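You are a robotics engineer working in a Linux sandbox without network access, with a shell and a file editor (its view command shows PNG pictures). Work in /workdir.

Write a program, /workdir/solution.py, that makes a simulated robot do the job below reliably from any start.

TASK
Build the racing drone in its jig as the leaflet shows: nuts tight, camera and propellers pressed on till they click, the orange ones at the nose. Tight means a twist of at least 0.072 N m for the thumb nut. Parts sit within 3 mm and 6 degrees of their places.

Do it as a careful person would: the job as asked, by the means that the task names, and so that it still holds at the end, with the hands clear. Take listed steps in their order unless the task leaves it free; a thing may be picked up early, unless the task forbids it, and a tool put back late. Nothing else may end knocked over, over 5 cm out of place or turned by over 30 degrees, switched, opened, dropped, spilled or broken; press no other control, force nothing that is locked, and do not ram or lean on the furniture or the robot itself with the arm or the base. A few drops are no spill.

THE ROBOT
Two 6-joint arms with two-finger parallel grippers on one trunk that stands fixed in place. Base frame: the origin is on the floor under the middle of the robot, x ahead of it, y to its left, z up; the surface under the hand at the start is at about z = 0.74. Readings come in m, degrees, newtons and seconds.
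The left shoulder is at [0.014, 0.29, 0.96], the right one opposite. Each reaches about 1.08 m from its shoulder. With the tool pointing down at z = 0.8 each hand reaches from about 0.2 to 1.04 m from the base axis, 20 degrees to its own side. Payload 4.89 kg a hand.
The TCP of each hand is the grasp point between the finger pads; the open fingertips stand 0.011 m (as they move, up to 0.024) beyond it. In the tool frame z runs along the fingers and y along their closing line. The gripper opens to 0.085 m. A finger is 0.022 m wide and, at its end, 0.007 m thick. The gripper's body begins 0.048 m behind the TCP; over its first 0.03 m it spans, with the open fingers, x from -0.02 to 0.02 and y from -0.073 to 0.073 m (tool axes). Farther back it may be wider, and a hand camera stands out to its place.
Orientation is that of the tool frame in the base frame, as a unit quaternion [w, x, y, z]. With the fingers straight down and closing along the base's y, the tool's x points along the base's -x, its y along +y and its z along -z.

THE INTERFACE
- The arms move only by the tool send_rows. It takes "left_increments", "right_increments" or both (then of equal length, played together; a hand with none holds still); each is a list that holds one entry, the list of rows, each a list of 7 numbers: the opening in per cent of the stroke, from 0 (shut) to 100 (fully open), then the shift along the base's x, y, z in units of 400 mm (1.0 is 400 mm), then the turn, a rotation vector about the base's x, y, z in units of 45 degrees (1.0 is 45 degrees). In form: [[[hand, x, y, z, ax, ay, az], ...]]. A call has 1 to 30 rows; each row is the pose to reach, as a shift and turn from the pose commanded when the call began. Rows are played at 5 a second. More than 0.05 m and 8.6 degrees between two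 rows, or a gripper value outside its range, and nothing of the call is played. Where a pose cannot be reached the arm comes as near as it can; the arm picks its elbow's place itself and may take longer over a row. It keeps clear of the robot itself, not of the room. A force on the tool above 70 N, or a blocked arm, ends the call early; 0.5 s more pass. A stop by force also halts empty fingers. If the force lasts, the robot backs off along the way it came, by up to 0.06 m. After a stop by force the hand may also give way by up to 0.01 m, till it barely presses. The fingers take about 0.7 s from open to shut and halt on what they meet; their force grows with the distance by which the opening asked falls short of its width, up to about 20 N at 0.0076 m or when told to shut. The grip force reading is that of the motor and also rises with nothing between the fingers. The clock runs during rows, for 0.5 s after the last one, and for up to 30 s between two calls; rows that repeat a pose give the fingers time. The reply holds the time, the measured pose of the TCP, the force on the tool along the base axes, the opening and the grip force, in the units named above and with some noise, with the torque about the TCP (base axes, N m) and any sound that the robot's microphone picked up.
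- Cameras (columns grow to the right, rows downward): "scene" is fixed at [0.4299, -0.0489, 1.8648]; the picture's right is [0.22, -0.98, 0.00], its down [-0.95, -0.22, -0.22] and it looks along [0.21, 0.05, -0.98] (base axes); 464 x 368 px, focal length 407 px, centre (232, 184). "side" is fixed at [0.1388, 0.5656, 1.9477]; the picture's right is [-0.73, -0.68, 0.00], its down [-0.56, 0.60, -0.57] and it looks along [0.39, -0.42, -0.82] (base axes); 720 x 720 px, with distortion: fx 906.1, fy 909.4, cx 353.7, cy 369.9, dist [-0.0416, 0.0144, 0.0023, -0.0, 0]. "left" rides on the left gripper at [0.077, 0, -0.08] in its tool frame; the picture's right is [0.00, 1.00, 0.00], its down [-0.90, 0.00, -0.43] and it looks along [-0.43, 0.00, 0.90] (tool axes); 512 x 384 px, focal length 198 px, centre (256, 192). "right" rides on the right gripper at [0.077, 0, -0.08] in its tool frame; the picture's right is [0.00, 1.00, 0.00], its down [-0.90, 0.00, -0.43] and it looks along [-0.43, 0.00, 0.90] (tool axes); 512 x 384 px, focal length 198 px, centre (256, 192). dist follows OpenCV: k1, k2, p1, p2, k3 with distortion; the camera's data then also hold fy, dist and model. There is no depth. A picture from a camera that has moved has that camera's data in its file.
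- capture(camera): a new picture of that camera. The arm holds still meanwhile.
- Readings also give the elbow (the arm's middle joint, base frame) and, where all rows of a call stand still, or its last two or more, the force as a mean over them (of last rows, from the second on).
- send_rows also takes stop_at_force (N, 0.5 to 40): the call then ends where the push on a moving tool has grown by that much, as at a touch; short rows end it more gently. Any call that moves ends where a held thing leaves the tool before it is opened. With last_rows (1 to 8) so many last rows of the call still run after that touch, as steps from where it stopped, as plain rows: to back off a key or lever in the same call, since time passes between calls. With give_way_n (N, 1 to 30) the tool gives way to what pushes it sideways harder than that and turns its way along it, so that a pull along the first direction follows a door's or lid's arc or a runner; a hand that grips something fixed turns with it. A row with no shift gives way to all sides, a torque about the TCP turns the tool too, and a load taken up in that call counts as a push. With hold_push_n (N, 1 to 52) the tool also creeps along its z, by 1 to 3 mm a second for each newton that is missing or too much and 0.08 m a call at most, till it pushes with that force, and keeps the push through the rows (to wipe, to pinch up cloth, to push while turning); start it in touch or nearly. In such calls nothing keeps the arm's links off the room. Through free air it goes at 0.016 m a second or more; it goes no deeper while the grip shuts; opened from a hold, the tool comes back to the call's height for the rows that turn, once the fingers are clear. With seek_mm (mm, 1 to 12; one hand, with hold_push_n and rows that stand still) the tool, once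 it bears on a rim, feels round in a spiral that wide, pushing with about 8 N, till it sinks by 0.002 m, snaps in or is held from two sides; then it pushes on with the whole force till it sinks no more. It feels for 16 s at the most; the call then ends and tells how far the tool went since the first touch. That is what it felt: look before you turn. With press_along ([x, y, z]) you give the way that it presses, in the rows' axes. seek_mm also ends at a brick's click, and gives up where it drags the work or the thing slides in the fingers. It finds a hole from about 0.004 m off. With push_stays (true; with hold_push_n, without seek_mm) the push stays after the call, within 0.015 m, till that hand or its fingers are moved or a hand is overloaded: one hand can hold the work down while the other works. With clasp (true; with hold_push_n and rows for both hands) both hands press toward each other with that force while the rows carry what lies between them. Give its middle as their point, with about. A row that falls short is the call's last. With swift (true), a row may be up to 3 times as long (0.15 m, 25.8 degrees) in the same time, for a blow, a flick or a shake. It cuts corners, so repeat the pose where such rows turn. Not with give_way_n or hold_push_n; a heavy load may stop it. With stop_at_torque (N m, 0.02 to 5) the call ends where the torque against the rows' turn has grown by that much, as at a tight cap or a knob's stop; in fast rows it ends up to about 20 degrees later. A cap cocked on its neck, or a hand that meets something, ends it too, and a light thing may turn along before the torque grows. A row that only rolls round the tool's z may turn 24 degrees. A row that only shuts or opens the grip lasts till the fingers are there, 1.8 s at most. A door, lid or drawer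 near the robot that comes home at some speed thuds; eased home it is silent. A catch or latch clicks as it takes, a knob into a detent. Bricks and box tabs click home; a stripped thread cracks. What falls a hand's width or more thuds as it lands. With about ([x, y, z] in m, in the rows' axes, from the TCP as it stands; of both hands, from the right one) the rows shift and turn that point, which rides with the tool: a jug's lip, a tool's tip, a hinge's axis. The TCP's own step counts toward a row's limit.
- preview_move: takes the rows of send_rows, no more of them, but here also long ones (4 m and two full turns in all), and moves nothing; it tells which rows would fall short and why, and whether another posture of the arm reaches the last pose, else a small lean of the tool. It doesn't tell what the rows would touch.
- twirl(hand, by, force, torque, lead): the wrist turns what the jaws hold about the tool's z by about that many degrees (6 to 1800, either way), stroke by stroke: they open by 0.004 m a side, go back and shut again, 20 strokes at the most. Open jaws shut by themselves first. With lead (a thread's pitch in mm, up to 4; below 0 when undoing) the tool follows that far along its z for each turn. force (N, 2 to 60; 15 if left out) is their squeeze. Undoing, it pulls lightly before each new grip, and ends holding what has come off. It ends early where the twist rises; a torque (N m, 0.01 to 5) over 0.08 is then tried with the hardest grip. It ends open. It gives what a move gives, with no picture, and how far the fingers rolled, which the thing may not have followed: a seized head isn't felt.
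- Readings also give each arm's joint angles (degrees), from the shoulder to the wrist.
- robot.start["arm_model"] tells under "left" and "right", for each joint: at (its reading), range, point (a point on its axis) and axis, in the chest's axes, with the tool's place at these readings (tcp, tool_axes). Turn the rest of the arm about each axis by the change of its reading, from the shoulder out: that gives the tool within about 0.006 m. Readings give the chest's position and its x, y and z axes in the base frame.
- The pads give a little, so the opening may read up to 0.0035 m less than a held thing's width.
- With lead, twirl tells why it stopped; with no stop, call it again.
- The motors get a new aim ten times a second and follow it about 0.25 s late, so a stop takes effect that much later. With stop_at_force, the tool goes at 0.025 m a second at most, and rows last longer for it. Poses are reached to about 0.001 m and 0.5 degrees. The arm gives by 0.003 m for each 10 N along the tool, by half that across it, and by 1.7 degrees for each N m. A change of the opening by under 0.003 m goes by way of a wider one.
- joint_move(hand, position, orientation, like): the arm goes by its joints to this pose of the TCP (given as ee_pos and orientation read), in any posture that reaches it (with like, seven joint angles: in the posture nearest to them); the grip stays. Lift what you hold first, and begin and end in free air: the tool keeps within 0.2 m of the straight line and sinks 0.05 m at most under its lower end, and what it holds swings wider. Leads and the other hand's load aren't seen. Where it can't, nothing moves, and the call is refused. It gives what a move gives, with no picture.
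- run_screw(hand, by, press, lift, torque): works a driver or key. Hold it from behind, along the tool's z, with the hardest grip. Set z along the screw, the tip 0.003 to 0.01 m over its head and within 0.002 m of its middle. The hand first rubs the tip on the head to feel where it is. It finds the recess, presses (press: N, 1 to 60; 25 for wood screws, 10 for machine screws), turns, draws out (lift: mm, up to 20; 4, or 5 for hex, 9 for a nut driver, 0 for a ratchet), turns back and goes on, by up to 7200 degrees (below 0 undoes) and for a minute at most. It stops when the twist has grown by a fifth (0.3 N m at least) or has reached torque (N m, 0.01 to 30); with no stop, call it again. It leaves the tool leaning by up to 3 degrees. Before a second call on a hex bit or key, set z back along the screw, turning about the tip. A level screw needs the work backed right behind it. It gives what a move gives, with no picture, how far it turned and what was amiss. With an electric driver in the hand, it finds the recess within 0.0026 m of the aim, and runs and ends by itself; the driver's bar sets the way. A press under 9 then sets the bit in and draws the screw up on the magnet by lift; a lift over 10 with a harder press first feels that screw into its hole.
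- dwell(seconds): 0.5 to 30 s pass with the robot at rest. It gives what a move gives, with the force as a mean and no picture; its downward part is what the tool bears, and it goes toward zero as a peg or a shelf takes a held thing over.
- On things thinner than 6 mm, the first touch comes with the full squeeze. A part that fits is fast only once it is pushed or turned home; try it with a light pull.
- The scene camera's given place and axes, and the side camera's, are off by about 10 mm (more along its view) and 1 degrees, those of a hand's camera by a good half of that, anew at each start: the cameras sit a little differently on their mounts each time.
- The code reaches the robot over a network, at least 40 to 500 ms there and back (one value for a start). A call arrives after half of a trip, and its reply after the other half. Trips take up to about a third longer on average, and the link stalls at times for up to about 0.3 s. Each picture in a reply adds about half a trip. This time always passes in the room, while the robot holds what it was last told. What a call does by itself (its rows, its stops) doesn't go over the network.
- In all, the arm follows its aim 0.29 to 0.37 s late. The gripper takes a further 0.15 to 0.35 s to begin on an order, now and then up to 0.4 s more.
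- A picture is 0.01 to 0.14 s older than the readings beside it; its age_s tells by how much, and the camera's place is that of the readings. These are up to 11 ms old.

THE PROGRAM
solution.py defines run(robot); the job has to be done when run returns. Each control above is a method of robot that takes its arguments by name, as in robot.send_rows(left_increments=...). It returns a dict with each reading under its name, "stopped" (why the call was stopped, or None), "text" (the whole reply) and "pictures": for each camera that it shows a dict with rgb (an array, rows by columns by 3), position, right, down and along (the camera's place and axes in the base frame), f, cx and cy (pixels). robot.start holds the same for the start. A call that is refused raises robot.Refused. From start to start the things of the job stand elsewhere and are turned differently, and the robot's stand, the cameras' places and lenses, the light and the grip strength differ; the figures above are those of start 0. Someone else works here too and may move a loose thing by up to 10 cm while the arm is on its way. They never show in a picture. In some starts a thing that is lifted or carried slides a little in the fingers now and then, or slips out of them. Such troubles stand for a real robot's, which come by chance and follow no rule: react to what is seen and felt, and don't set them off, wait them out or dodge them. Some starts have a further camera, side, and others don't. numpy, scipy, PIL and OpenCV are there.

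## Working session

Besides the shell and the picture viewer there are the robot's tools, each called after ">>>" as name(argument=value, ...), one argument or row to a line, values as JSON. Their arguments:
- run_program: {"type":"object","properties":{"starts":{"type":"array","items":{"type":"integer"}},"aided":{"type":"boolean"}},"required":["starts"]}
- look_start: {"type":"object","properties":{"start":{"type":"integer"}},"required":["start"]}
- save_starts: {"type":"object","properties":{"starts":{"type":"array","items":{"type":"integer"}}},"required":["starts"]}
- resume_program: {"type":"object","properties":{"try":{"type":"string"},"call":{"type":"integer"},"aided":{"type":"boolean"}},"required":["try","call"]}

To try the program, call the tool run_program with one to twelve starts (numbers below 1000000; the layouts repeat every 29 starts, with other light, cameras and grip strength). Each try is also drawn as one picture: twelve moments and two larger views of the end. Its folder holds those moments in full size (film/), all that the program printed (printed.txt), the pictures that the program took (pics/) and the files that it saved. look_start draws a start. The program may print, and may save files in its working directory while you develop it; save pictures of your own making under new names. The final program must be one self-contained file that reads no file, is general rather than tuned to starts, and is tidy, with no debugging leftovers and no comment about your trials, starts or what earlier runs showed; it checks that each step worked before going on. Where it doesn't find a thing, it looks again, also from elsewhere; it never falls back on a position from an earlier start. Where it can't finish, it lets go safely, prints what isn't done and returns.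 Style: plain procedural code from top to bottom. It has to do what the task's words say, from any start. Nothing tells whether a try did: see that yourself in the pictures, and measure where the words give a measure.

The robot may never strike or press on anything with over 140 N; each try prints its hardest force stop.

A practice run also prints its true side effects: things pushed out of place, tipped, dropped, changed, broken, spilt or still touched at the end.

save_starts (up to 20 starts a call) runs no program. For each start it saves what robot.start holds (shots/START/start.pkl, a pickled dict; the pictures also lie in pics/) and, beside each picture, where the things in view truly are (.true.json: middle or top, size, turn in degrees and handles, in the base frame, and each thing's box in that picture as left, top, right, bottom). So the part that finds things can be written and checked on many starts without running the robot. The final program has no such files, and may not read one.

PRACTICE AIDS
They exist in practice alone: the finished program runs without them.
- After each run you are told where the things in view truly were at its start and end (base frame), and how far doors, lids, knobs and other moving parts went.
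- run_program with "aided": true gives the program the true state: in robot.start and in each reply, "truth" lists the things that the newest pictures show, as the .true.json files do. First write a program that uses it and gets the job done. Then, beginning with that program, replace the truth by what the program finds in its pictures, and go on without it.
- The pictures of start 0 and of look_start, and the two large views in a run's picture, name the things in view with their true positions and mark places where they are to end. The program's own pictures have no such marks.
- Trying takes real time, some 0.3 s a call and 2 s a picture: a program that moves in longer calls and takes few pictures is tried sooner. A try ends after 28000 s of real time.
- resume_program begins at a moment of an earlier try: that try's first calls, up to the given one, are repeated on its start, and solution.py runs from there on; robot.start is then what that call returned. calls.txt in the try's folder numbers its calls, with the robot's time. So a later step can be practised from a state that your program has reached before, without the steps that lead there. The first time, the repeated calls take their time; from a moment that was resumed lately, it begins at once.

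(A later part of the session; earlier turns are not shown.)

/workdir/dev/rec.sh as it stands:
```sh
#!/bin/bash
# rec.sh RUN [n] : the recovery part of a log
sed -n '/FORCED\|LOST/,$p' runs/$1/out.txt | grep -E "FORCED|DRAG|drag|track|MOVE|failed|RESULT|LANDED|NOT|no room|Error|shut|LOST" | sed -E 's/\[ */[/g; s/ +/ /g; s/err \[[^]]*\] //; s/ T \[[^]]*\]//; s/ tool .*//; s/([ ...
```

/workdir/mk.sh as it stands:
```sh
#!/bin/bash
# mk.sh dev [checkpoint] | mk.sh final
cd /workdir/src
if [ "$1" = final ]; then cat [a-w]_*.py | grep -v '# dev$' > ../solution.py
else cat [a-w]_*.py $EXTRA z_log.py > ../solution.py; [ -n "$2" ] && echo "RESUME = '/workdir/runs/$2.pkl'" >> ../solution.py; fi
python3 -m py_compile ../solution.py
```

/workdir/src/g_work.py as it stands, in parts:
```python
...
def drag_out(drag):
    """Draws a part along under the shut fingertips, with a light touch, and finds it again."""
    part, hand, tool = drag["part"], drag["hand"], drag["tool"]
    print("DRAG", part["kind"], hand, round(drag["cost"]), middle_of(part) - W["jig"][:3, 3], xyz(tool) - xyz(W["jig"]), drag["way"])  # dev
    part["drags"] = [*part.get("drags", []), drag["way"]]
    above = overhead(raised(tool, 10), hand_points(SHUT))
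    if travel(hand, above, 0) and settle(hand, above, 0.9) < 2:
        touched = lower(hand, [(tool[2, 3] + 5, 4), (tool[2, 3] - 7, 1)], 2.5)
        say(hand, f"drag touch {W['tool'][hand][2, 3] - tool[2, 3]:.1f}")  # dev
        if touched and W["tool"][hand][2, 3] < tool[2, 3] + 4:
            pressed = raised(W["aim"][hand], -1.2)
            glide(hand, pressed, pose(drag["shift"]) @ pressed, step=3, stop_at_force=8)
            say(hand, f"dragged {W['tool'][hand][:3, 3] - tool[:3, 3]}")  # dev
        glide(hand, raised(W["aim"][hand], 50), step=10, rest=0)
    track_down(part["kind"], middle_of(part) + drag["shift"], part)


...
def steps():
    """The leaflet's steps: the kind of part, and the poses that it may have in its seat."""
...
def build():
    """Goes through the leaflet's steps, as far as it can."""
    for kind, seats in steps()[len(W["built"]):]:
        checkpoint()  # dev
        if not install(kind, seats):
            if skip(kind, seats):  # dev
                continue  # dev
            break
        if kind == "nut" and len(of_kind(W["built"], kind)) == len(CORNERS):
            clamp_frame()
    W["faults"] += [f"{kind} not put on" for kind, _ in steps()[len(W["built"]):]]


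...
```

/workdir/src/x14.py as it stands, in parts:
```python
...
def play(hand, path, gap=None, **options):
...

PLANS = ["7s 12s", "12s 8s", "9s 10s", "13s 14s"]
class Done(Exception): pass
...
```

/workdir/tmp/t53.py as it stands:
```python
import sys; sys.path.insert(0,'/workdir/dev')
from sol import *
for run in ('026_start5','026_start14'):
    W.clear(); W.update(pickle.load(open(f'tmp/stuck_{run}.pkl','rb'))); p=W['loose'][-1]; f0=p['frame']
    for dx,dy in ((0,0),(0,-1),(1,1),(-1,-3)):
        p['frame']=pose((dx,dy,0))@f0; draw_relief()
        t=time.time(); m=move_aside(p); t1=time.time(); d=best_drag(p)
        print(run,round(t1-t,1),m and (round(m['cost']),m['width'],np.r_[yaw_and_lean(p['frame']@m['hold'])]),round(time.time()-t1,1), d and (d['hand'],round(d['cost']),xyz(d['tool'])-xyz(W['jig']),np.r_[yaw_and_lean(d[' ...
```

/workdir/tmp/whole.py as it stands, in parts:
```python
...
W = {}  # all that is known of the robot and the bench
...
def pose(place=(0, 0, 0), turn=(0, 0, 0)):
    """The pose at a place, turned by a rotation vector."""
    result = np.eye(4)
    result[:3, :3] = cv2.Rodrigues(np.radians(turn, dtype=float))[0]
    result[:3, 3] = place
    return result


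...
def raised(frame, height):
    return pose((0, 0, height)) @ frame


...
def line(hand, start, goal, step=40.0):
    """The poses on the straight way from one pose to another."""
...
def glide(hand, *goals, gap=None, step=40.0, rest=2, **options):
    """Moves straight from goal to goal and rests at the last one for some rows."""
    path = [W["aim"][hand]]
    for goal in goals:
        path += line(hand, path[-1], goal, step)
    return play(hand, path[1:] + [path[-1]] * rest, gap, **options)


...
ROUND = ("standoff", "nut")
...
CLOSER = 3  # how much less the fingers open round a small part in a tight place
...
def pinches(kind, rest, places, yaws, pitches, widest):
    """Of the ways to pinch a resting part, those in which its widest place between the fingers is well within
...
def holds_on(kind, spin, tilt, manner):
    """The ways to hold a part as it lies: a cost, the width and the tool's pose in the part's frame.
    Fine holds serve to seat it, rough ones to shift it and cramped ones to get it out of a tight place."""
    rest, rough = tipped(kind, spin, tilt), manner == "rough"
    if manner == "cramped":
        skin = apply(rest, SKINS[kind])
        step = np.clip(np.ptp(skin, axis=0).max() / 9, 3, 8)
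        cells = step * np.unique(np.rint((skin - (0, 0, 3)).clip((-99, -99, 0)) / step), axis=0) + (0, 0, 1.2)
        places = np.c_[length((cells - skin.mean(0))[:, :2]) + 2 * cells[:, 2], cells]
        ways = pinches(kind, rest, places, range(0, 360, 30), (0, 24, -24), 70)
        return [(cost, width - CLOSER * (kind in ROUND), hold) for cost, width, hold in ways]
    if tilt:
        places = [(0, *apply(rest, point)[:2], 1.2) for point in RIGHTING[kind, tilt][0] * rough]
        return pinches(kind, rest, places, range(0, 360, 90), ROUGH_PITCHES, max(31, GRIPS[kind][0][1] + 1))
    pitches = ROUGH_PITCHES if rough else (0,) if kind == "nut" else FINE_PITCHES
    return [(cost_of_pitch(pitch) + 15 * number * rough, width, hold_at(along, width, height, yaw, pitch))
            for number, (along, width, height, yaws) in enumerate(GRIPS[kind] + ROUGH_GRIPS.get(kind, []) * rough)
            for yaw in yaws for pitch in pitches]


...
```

```bash
cd /workdir; for s in 2 5 22 16; do echo == $s; dev/rec.sh 027_start$s 200 | grep -v "shut:\|LOST\|NOT ON\|final" | cut -c1-150; done
```

```text
== 2
FORCED hover nut 61
 track 71 nut 3 [39 13 15] -> [36 13 33] (0, 0) tilt 38 score 0.64 met 0.64 True True
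DRAG nut left -11 [36 13 33] [39 14 64 0.22] [1. 0. 0.]
 #75 t=151 r=1 drag touch -5.9: F [0. 0.8 0.6] gap 0.0 stopped in row 2 (left hand): FORCE
 #76 t=154 r=6 dragged [29 -0.53 -7.58]: F [0.6 -0.5 0.1] gap 0.0
 track 84 nut 3 [66 13 33] -> [34 12 32] (0, 90) tilt 98 score 0.67 met 0.67 True True
DRAG nut left -4 [34 12 32] [37 7.44 63 0.22] [0.71 0.71 0. ]
 #86 t=185 r=3 drag touch -5.1: F [0.1 -0.2 0.2] gap 0.0 stopped in row 22 (left hand): FORCE
 #87 t=189 r=3 dragged [21 20 -6.65]: F [0.2 -0.6 -0.6] gap 0.0
 track 95 nut 3 [55 34 32] -> [35 15 33] (0, 0) tilt 28 score 0.56 met 0.56 True True
RESULT 12s nut True 95
FORCED hover standoff 109
 track 119 standoff 3 [-10 32 22 ] -> [-15 33 39] (0, 0) tilt 4 score 0.68 met 0.68 True True
DRAG standoff left -5 [-15 33 39] [-12 33 78 0.22] [0. 1. 0.]
 #123 t=267 r=2 drag touch 0.3: F [0.3 0.2 0.6] gap 0.0 stopped in row 15 (left hand): FORCE
 #124 t=271 r=3 dragged [-0.7 29 -1.05]: F [0.7 -0.4 -0.1] gap 0.0
 track 132 standoff 3 [-15 63 39] -> [-35 97 13] (0, 90) tilt 90 score 0.87 met 0.87 False True
DRAG standoff left -12 [-35 97 13] [-35 97 43 0.22] [-0.71 0.71 0. ]
 #134 t=299 r=3 drag touch -0.5: F [0. -0.7 0.4] gap 0.0 stopped in row 22 (left hand): FORCE
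 #135 t=303 r=2 dragged [-21 21 -0.39]: F [0.3 1.1 2.4] gap 0.0
 track 143 standoff 3 [-56 118 13] -> [-39 130 5.82] (0, 90) tilt 90 score 0.89 met 0.89 False False
RESULT 8s standoff True 143
== 5
FORCED hover nut 61
 track 71 nut 3 [10 33 12] -> [4.41 34 30] (0, 90) tilt 104 score 0.77 met 0.77 True True
DRAG nut left -12 [4.41 34 30] [3.93 35 62 0.08] [0. 1. 0.]
 #73 t=148 r=6 drag touch 0.2: F [0.6 0.3 0. ] gap 0.0 stopped in row 20 (left hand): FORCE
 #74 t=152 r=3 dragged [-0.18 29 -0.84]: F [0.3 -0.4 -0.4] gap 0.0
 track 82 nut 3 [4.41 64 30] -> [3.83 34 30] (0, 90) tilt 67 score 0.67 met 0.67 True True
DRAG nut left -8 [3.83 34 30] [3.27 34 62 0.08] [0.71 0.71 0. ]
 #85 t=184 r=3 drag touch 0.1: F [-0.1 0.1 0.3] gap 0.0 stopped in row 20 (left hand): FORCE
 #86 t=188 r=3 dragged [20 21 -1.5 ]: F [0.6 -0.3 0.3] gap 0.0
 track 94 nut 3 [25 55 30] -> [7.19 38 32 ] (0, 90) tilt 90 score 0.65 met 0.65 True True
RESULT 13s nut True 94
FORCED hover nut 108
 track 118 nut 3 [-31 -22 12] -> [-33 -22 30 ] (0, 90) tilt 64 score 0.58 met 0.58 True True
DRAG nut right 3 [-33 -22 30 ] [-36 -16 62 0.08] [-1. 0. 0.]
 #121 t=264 r=1 drag touch -4.2: F [-0.2 0.1 0.6] gap 0.0 stopped in row 2 (right hand): FORCE
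 #122 t=268 r=3 dragged [-29 -0.93 -5.66]: F [-0.6 -0.5 -0.5] gap 0.0
 track 130 nut 3 [-63 -22 30 ] -> [-35 -21 33 ] (0, 0) tilt 13 score 0.56 met 0.56 True True
DRAG nut right -2 [-35 -21 33 ] [-42 -12 62 0.08] [-0.71 -0.71 0. ]
 #132 t=301 r=3 drag touch -3.6: F [0.3 0.8 0.9] gap 0.0 stopped in row 22 (right hand): FORCE
 #133 t=305 r=3 dragged [-21 -22 -4.28]: F [-0.2 0.4 0.8] gap 0.0
 track 141 nut 3 [-56 -43 33 ] -> [-36 -24 31] (0, 90) tilt 115 score 0.62 met 0.62 True True
RESULT 14s nut True 141
== 22
FORCED hover standoff 61
 track 71 standoff 3 [-29 -19 22 ] -> [-35 -20 40] (0, 0) tilt 3 score 0.59 met 0.59 True True
DRAG standoff right -1 [-35 -20 40] [-34 -12 79 -0.03] [-1. 0. 0.]
 #74 t=149 r=3 drag touch -0.3: F [0.3 0.4 0.3] gap 0.1 stopped in row 16 (right hand): FORCE
 #75 t=152 r=4 dragged [-30 -0.41 -1.81]: F [-0.1 -0.7 0.4] gap 0.1
 track 83 standoff 3 [-65 -20 40] -> [-39 -62 13] (0, 90) tilt 90 score 0.95 met 0.95 False True
DRAG standoff right -5 [-39 -62 13] [-36 -67 43 -0.03] [-0.71 -0.71 0. ]
 #89 t=191 r=2 drag touch -0.3: F [0.2 -0.4 -0.1] gap 0.1 stopped in row 3 (right hand): FORCE
 #90 t=195 r=3 dragged [-20 -21 -2.09]: F [0.7 -0.5 -0.6] gap 0.1
 track 98 standoff 3 [-61 -83 13] -> [-47 -70 13] (0, 90) tilt 90 score 1.00 met 1.00 False True
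RESULT 9s standoff True 98
FORCED hover standoff 112
 track 122 standoff 3 [36 -16 22 ] -> [34 -13 40] (0, 0) tilt 0 score 0.91 met 0.91 True True
DRAG standoff right -11 [34 -13 40] [34 -13 79 -0.03] [1. 0. 0.]
 #129 t=276 r=2 drag touch -0.7: F [0.7 0.5 0.7] gap 0.2 stopped in row 15 (right hand): FORCE
 #130 t=279 r=3 dragged [29 -0.52 -1.82]: F [0.1 0.1 0.5] gap 0.2
 track 138 standoff 3 [64 -13 40] -> [53 -14 30 ] (0, 90) tilt 93 score 0.98 met 0.98 True True
DRAG standoff right -11 [53 -14 30 ] [54 -17 60 -0.03] [0.71 -0.71 0. ]
 #145 t=319 r=3 drag touch -0.3: F [0.2 0.5 0.8] gap 0.0 stopped in row 18 (right hand): FORCE
 #146 t=323 r=2 dragged [20 -22 -0.33]: F [0. -1. -0.2] gap 0.0
 track 154 standoff 3 [75 -35 30 ] -> [55 -18 30] (0, 90) tilt 100 score 0.97 met 0.97 True True
RESULT 10s standoff True 154
== 16
FORCED hover standoff 62
 track 72 standoff 3 [26 35 22 ] -> [21 35 39] (0, 0) tilt 1 score 0.80 met 0.80 True True
DRAG standoff left 0 [21 35 39] [13 40 78 0.05] [0. 1. 0.]
 #75 t=138 r=3 drag touch 0.1: F [-0.2 -0.6 0.2] gap 0.0 stopped in row 15 (left hand): FORCE
 #76 t=142 r=4 dragged [-0.63 29 0.52]: F [-0.4 0.3 -0.1] gap 0.0
 track 84 standoff 3 [21 65 39] -> [39 61 22 ] (0, 0) tilt 0 score 0.84 met 0.84 False True
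DRAG standoff left -13 [39 61 22 ] [39 61 61 0.05] [0.71 0.71 0. ]
 #89 t=173 r=3 drag touch 0.6: F [-0.6 0.4 0.2] gap 0.0 stopped in row 19 (left hand): FORCE
 #90 t=177 r=3 dragged [22 20 -1.14]: F [-0.1 -1. -0.8] gap 0.0
 track 98 standoff 3 [60 83 22 ] -> [46 79 13] (0, 90) tilt 90 score 0.99 met 0.99 False True
RESULT 7s standoff True 98
FORCED hover nut 121
 track 131 nut 3 [0.49 44 12] -> [-1.81 40 32 ] (0, 0) tilt 29 score 0.79 met 0.79 True True
DRAG nut left -14 [-1.81 40 32 ] [-4.2 38 62 0.05] [0. 1. 0.]
 #134 t=269 r=3 drag touch 2.2: F [0.2 -0.4 0.5] gap 0.1 stopped in row 16 (left hand): FORCE
 #135 t=272 r=2 dragged [-0.77 28 1.3 ]: F [-0.7 -0.2 0.8] gap 0.1
 track 143 nut 3 [-1.81 70 32 ] -> [-2.75 45 34] (0, 0) tilt 26 score 0.79 met 0.79 True True
DRAG nut left -9 [-2.75 45 34] [-5.66 43 65 0.05] [-0.71 0.71 0. ]
 #148 t=309 r=3 drag touch -2.6: F [0.1 -0.4 0. ] gap 0.0 stopped in row 21 (left hand): FORCE
 #149 t=313 r=2 dragged [-20 22 -3.63]: F [0.6 -0.7 0.1] gap 0.0
 track 157 nut 3 [-23 66 34] -> [-21 68 15] (0, 90) tilt 90 score 0.52 met 0.52 False True
RESULT 12s nut True 157
```

```bash
cd /workdir; python3 - <<'EOF'
import sys; sys.path.insert(0,'/workdir/dev'); from ed import *
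sub(G,'''            pressed = raised(W["aim"][hand], -1.2)
            glide(hand, pressed, pose(drag["shift"]) @ pressed, step=3, stop_at_force=8)
''','''            way = line(hand, W["aim"][hand], pose(drag["shift"]) @ W["aim"][hand], 2.5)
            play(hand, [W["aim"][hand]] * 4 + way, hold_push_n=3, give_way_n=6, press_along=[0, 0, -1])
''')
sub(F,'''        ways = pinches(kind, rest, places, range(0, 360, 30), (0, 24, -24), 70)
        return [(cost, width - CLOSER * (kind in ROUND), hold) for cost, width, hold in ways]
''','''        ways = pinches(kind, rest, places, range(0, 360, 30), (0, 24, -24) + (45, -45) * (kind in ROUND), 70)
        return [(cost, (15 if kind == "nut" else width) - CLOSER * (kind in ROUND), hold) for cost, width, hold in ways]
''')
sub('/workdir/src/x14.py','PLANS = ["7s 12s", "12s 8s", "9s 10s", "13s 14s"]','PLANS = ["15s 12s", "12s 8s", "14s 10s", "13s 14s"]')
EOF
python3 tmp/t53.py; rm -rf tmp/slots; mkdir tmp/slots; EXTRA=x14.py ./mk.sh dev
```

```text
026_start5 8.2 None 1.4 ('left', 21, array([-1.2 , 37.33, 63.09,  0.08]), array([60.,  0., -0.]), array([ 0., 30.,  0.]))
026_start5 7.9 None 1.3 ('left', 21, array([ 3.19, 36.33, 63.09,  0.08]), array([-60.,  -0.,  -0.]), array([ 0., 30.,  0.]))
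026_start5 8.0 None 1.6 ('left', 19, array([ 1.59, 36.83, 63.09,  0.08]), array([-60.,  -0.,  -0.]), array([ 0., 30.,  0.]))
026_start5 8.0 None 1.2 ('left', 43, array([-0.02, 39.21, 61.16, 90.38]), array([ 90.  , -10.  ,  -0.03]), array([ 0., 30.,  0.]))
026_start14 29.8 None 2.7 ('left', 37, array([-24.79,   0.36,  79.98,   0.09]), array([30.,  0., -0.]), array([ -0., -15.,   0.]))
026_start14 10.8 (114, 9, array([ -1.11, -12.98,  43.96])) 2.6 ('left', 37, array([-24.79,  -0.64,  79.98,   0.09]), array([30.,  0., -0.]), array([ -0., -15.,   0.]))
026_start14 11.1 (120, 9, array([59.46,  7.73,  7.99])) 2.7 ('left', 38, array([-23.79,   1.36,  79.98,   0.09]), array([-30.,  -0.,  -0.]), array([ -0., -15.,   0.]))
026_start14 8.3 (87, 9, array([  1.75, -13.37,  19.73])) 4.2 ('left', 3, array([-30.98,   0.36,  79.98,   0.09]), array([-30.,  -0.,  -0.]), array([-21.21, -21.21,   0.  ]))
```

>>> run_program(
  starts=[2,5,22],
  aided=true,
)

```text
start 2: the program ran to its end; ended at 346 s after 148 calls; force stops 0; side effects: none; picture: runs/028_start2/film.png
truly, at the start (base frame, m): motor arm middle [0.589, 0.17, 0.757], turned -76.0 degrees; motor arm middle [0.448, 0.253, 0.757], turned 36.0 degrees; motor arm middle [0.474, 0.122, 0.757], turned 90.0 degrees; motor arm middle [0.698, 0.207, 0.757], turned 178.0 degrees; speed controller middle [0.427, -0.047, 0.744], turned 110.0 degrees; flight controller middle [0.715, 0.27, 0.744], turned 58.0 degrees; standoff middle [0.415, -0.296, 0.755], turned 154.0 degrees; standoff middle [0.466, -0.286, 0.755], turned 125.0 degrees; standoff middle [0.747, -0.485, 0.755], turned -37.0 degrees; standoff middle [0.797, -0.281, 0.755], turned 155.0 degrees; top plate middle [0.47, -0.525,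 0.745], turned -96.0 degrees; push-on propeller middle [0.521, -0.357, 0.748], turned -14.0 degrees; push-on propeller middle [0.629, -0.336, 0.748], turned -86.0 degrees; push-on propeller middle [0.561, -0.201, 0.748], turned -2.0 degrees; push-on propeller middle [0.695, -0.286, 0.748], turned -97.0 degrees; thumb nut middle [0.696, -0.409, 0.745], turned 56.0 degrees
truly, at the end (base frame, m): motor arm middle [0.589, 0.17, 0.757], turned -76.0 degrees; motor arm middle [0.448, 0.253, 0.757], turned 36.0 degrees; motor arm middle [0.474, 0.122, 0.757], turned 90.0 degrees; motor arm middle [0.698, 0.207, 0.757], turned 178.0 degrees; speed controller middle [0.427, -0.047, 0.744], turned 110.0 degrees; flight controller middle [0.715, 0.27, 0.744], turned 58.0 degrees; standoff middle [0.415, -0.296, 0.755], turned 154.0 degrees; standoff middle [0.466, -0.286, 0.755], turned 125.0 degrees; standoff middle [0.747, -0.485, 0.755], turned -37.0 degrees; standoff middle [0.797, -0.281, 0.755], turned 155.0 degrees; top plate middle [0.47, -0.525, 0.745], turned -96.0 degrees; push-on propeller middle [0.521, -0.357, 0.748], turned -14.0 degrees; push-on propeller middle [0.629, -0.336, 0.748], turned -86.0 degrees; push-on propeller middle [0.512, -0.246, 0.748], turned -4.0 degrees; push-on propeller middle [0.695, -0.286, 0.748], turned -97.0 degrees; thumb nut middle [0.696, -0.409, 0.745], turned 56.0 degrees
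MB 384 real 362 cpu 37 Not done: 15s 12s

start 5: the program ran to its end; ended at 340 s after 148 calls; force stops 0; side effects: none; picture: runs/028_start5/film.png
truly, at the start (base frame, m): motor arm middle [0.442, 0.158, 0.757], turned -52.0 degrees; motor arm middle [0.512, 0.368, 0.757], turned -174.0 degrees; motor arm middle [0.592, 0.169, 0.757], turned 97.0 degrees; motor arm middle [0.679, 0.221, 0.757], turned 122.0 degrees; speed controller middle [0.737, 0.349, 0.744], turned 48.0 degrees; flight controller middle [0.408, 0.314, 0.744], turned -94.0 degrees; standoff middle [0.798, 0.096, 0.755], turned -140.0 degrees; standoff middle [0.66, -0.474, 0.755], turned -53.0 degrees; standoff middle [0.747, -0.486, 0.755], turned -21.0 degrees; standoff middle [0.882, -0.374, 0.755], turned 83.0 degrees; top plate middle [0.411, -0.388, 0.745], turned 69.0 degrees; push-on propeller middle [0.468, -0.234, 0.748], turned -31.0 degrees; push-on propeller middle [0.649, -0.278, 0.748], turned -98.0 degrees; push-on propeller middle [0.583, -0.274, 0.748], turned -74.0 degrees; push-on propeller middle [0.709, -0.28, 0.748], turned -97.0 degrees; thumb nut middle [0.725, -0.382, 0.745], turned 117.0 degrees
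truly, at the end (base frame, m): motor arm middle [0.442, 0.158, 0.757], turned -52.0 degrees; motor arm middle [0.512, 0.368, 0.757], turned -174.0 degrees; motor arm middle [0.592, 0.169, 0.757], turned 97.0 degrees; motor arm middle [0.679, 0.221, 0.757], turned 122.0 degrees; speed controller middle [0.737, 0.349, 0.744], turned 48.0 degrees; flight controller middle [0.408, 0.314, 0.744], turned -94.0 degrees; standoff middle [0.578, 0.086, 0.751], turned -169.0 degrees; standoff middle [0.66, -0.474, 0.755], turned -53.0 degrees; standoff middle [0.747, -0.486, 0.755], turned -21.0 degrees; standoff middle [0.882, -0.374, 0.755], turned 83.0 degrees; top plate middle [0.411, -0.388, 0.745], turned 69.0 degrees; push-on propeller middle [0.468, -0.234, 0.748], turned -31.0 degrees; push-on propeller middle [0.649, -0.278, 0.748], turned -98.0 degrees; push-on propeller middle [0.583, -0.274, 0.748], turned -74.0 degrees; push-on propeller middle [0.709, -0.28, 0.748], turned -97.0 degrees; thumb nut middle [0.725, -0.382, 0.745], turned 117.0 degrees
MB 401 real 360 cpu 36 Not done: 12s 8s

start 22: the program ran to its end; ended at 356 s after 158 calls; force stops 0; side effects: none; picture: runs/028_start22/film.png
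truly, at the start (base frame, m): motor arm middle [0.619, 0.384, 0.757], turned -33.0 degrees; motor arm middle [0.801, 0.462, 0.757], turned -177.0 degrees; motor arm middle [0.616, 0.254, 0.757], turned 64.0 degrees; motor arm middle [0.895, 0.365, 0.757], turned -130.0 degrees; speed controller middle [0.473, 0.049, 0.744], turned -4.0 degrees; flight controller middle [0.818, 0.189, 0.744], turned -168.0 degrees; standoff middle [0.659, -0.38, 0.755], turned -96.0 degrees; standoff middle [0.825, -0.425, 0.755], turned 86.0 degrees; standoff middle [0.847, -0.019, 0.755], turned -93.0 degrees; standoff middle [0.844, -0.072, 0.755], turned 26.0 degrees; top plate middle [0.463, -0.291, 0.745], turned 52.0 degrees; push-on propeller middle [0.576, -0.219, 0.748], turned 91.0 degrees; push-on propeller middle [0.691, -0.213, 0.748], turned -83.0 degrees; push-on propeller middle [0.648, -0.198, 0.748], turned -89.0 degrees; push-on propeller middle [0.75, -0.177, 0.748], turned -100.0 degrees; thumb nut middle [0.613, -0.241, 0.745], turned 123.0 degrees
truly, at the end (base frame, m): motor arm middle [0.619, 0.384, 0.757], turned -33.0 degrees; motor arm middle [0.801, 0.462, 0.757], turned -177.0 degrees; motor arm middle [0.616, 0.254, 0.757], turned 64.0 degrees; motor arm middle [0.895, 0.365, 0.757], turned -130.0 degrees; speed controller middle [0.473, 0.049, 0.744], turned -4.0 degrees; flight controller middle [0.818, 0.189, 0.744], turned -168.0 degrees; standoff middle [0.659, -0.38, 0.755], turned -96.0 degrees; standoff middle [0.825, -0.425, 0.755], turned 86.0 degrees; standoff middle [0.744, -0.001, 0.754], turned -105.0 degrees; standoff middle [0.844, -0.072, 0.755], turned 26.0 degrees; top plate middle [0.463, -0.291, 0.745], turned 52.0 degrees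; push-on propeller middle [0.576, -0.219, 0.748], turned 91.0 degrees; push-on propeller middle [0.691, -0.213, 0.748], turned -83.0 degrees; push-on propeller middle [0.648, -0.198, 0.748], turned -89.0 degrees; push-on propeller middle [0.75, -0.177, 0.748], turned -100.0 degrees; thumb nut middle [0.688, -0.05, 0.755], turned 148.0 degrees
MB 396 real 371 cpu 35 Not done: 14s 10s
```

```bash
cd /workdir; for s in 2 5 22; do echo == $s; dev/rec.sh 028_start$s 200 | grep -v "shut:\|LOST\|NOT ON\|final\|RESULT" | cut -c1-170; done
```

```text
== 2
FORCED hover nut 61
 track 71 nut 3 [24 -37 12] -> [21 -36 30] (0, 90) tilt 52 score 0.61 met 0.61 True True
DRAG nut right 4 [21 -36 30] [16 -39 62 -0.1 ] [-0. -1. 0.]
 #73 t=150 r=8 drag touch -3.9: F [-0.6 0.3 0.3] gap 0.2 stopped in row 22 (right hand): FORCE
 #74 t=154 r=6 dragged [0.24 -30 -9.77]: F [-0.2 0.4 -0.1] gap 0.2
 track 82 nut 3 [21 -66 30] -> [23 -86 13] (0, 90) tilt 66 score 0.91 met 0.91 True True
DRAG nut right -12 [23 -86 13] [23 -87 46 -0.1 ] [0.71 -0.71 0. ]
 #85 t=188 r=3 drag touch -4.2: F [0.1 0.7 -0.7] gap 0.0 stopped in row 5 (right hand): FORCE
 #86 t=192 r=7 dragged [20 -19 -4.32]: F [-0.5 0.9 3.3] gap 0.0
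 track 94 nut 3 [45 -108 13] -> [44 -106 13 ] (0, 90) tilt 54 score 0.70 met 0.70 True True
FORCED hover nut 112
 track 123 nut 3 [2.34 61 15] -> [2.44 61 15] (0, 90) tilt 90 score 0.58 met 0.58 False True
DRAG nut left -12 [2.44 61 15] [2.44 61 46 -0.1 ] [0. 1. 0.]
 #126 t=284 r=1 drag touch -0.9: F [0. -0.1 0.1] gap 0.1 stopped in row 2 (left hand): FORCE
 #127 t=288 r=5 dragged [-0.19 29 -0.55]: F [0.3 1.2 1.7] gap 0.1
 track 135 nut 3 [2.44 91 15] -> [8.68 77 15] (0, 90) tilt 90 score 0.86 met 0.86 False True
DRAG nut left -10 [8.68 77 15] [8.68 77 46 -0.1 ] [0.71 0.71 0. ]
 #138 t=319 r=2 drag touch -0.9: F [-0.3 0.1 0.8] gap 0.0 stopped in row 3 (left hand): FORCE
 #139 t=324 r=4 dragged [20 21 -8.65]: F [0.7 0.2 0.5] gap 0.0
 track 147 nut 3 [29 98 15] -> [8.68 77 15] (0, 90) tilt 90 score 0.86 met 0.86 False True
== 5
FORCED hover nut 61
 track 71 nut 3 [39 14 15] -> [36 13 32] (0, 0) tilt 33 score 0.68 met 0.68 True True
DRAG nut left -8 [36 13 32] [39 12 63 -0.01] [1. 0. 0.]
 #73 t=150 r=6 drag touch -4.9: F [0. 0.7 1.1] gap 0.0 stopped in row 22 (left hand): FORCE
 #74 t=154 r=5 dragged [29 0.14 -12]: F [0. -0.2 1. ] gap 0.0
 track 82 nut 3 [66 13 32] -> [37 12 32] (0, 90) tilt 136 score 0.73 met 0.73 True True
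DRAG nut left -6 [37 12 32] [38 9.77 64 -0.01] [0.71 0.71 0. ]
 #85 t=188 r=3 drag touch -5.9: F [0.1 0.4 -0.6] gap 0.0 stopped in row 2 (left hand): FORCE
 #86 t=193 r=8 dragged [21 21 -12]: F [-0.3 0.3 -0.3] gap 0.0
 track 94 nut 3 [58 33 32] -> [39 10 33] (0, 90) tilt 143 score 0.61 met 0.61 True True
FORCED hover standoff 109
 track 119 standoff 3 [-14 29 22 ] -> [-15 34 38] (0, 0) tilt 3 score 0.67 met 0.67 True True
DRAG standoff left -5 [-15 34 38] [-12 33 77 -0.01] [0. 1. 0.]
 #123 t=273 r=4 drag touch 1.0: F [-0.5 -0.5 0.6] gap 0.0 stopped in row 15 (left hand): FORCE
 #124 t=277 r=6 dragged [-0.33 30 -0.96]: F [0.2 0.6 0.4] gap 0.0
 track 132 standoff 3 [-15 64 38] -> [-25 101 13] (0, 90) tilt 90 score 0.93 met 0.93 False True
DRAG standoff left -11 [-25 101 13] [-25 101 43 -0.01] [-0.71 0.71 0. ]
 #138 t=312 r=1 drag touch -0.2: F [0.7 -0.4 1. ] gap 0.0 stopped in row 3 (left hand): FORCE
 #139 t=316 r=5 dragged [-21 21 -1.59]: F [0.6 1.1 0. ] gap 0.0
 track 147 standoff 3 [-46 123 13] -> [-38 115 9.54] (0, 90) tilt 75 score 0.89 met 0.89 True True
== 22
FORCED hover nut 61
 track 71 nut 3 [-14 -34 15] -> [-19 -34 32] (0, 0) tilt 37 score 0.62 met 0.62 True True
DRAG nut right -3 [-19 -34 32] [-13 -37 63 0.11] [-0. -1. 0.]
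 #77 t=155 r=4 drag touch -1.2: F [0.3 1.1 0.7] gap 0.0 stopped in row 19 (right hand): FORCE
 #78 t=159 r=6 dragged [1.55 -29 -6.55]: F [-0.3 0. 0.2] gap 0.0
 track 86 nut 3 [-19 -64 32] -> [10 -64 15] (0, 90) tilt 90 score 0.91 met 0.91 False True
DRAG nut right -9 [10 -64 15] [10 -64 46 0.11] [0.71 -0.71 0. ]
 #94 t=200 r=3 drag touch -0.9: F [1. -0.1 -0.2] gap 0.1 stopped in row 3 (right hand): FORCE
 #95 t=204 r=5 dragged [22 -22 -2.75]: F [-0.1 -0.2 -0.2] gap 0.1
 track 103 nut 3 [31 -85 15] -> [20 -69 15] (0, 90) tilt 90 score 0.92 met 0.92 False True
FORCED hover standoff 119
 track 129 standoff 3 [33 -14 22 ] -> [32 -10 40] (0, 0) tilt 0 score 0.95 met 0.95 True True
DRAG standoff right -11 [32 -10 40] [32 -10 79 0.11] [1. 0. 0.]
 #132 t=283 r=5 drag touch -0.7: F [0. -0.1 0.7] gap 0.0 stopped in row 16 (right hand): FORCE
 #133 t=287 r=6 dragged [30 -0.45 -4.16]: F [0.2 0.3 0.2] gap 0.0
 track 141 standoff 3 [62 -10 40] -> [44 -11 30] (0, 90) tilt 93 score 0.75 met 0.75 True True
DRAG standoff right -9 [44 -11 30] [40 -11 60 0.11] [0.71 -0.71 0. ]
 #148 t=328 r=4 drag touch -0.8: F [-0.3 -0.2 -0.3] gap 0.0 stopped in row 19 (right hand): FORCE
 #149 t=332 r=5 dragged [22 -21 -3.38]: F [0. 0.5 0.3] gap 0.0
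 track 157 standoff 3 [65 -33 30] -> [77 -20 13] (0, 90) tilt 90 score 0.89 met 0.89 False True
```

```bash
cd /workdir; python3 - <<'EOF'
import sys; sys.path.insert(0,'/workdir/dev'); from ed import *
sub(G,'''    W["faults"] += [f"{kind} not put on" for kind, _ in steps()[len(W["built"]):]]
''','''    left = [kind for kind, _ in steps()[len(W["built"]):]]
    W["faults"] += [f"{left.count(kind)} x {kind} not put on" for kind in dict.fromkeys(left)]
''')
EOF
./mk.sh dev; cp -r src tmp/src_029
```

```text
(no output)
```

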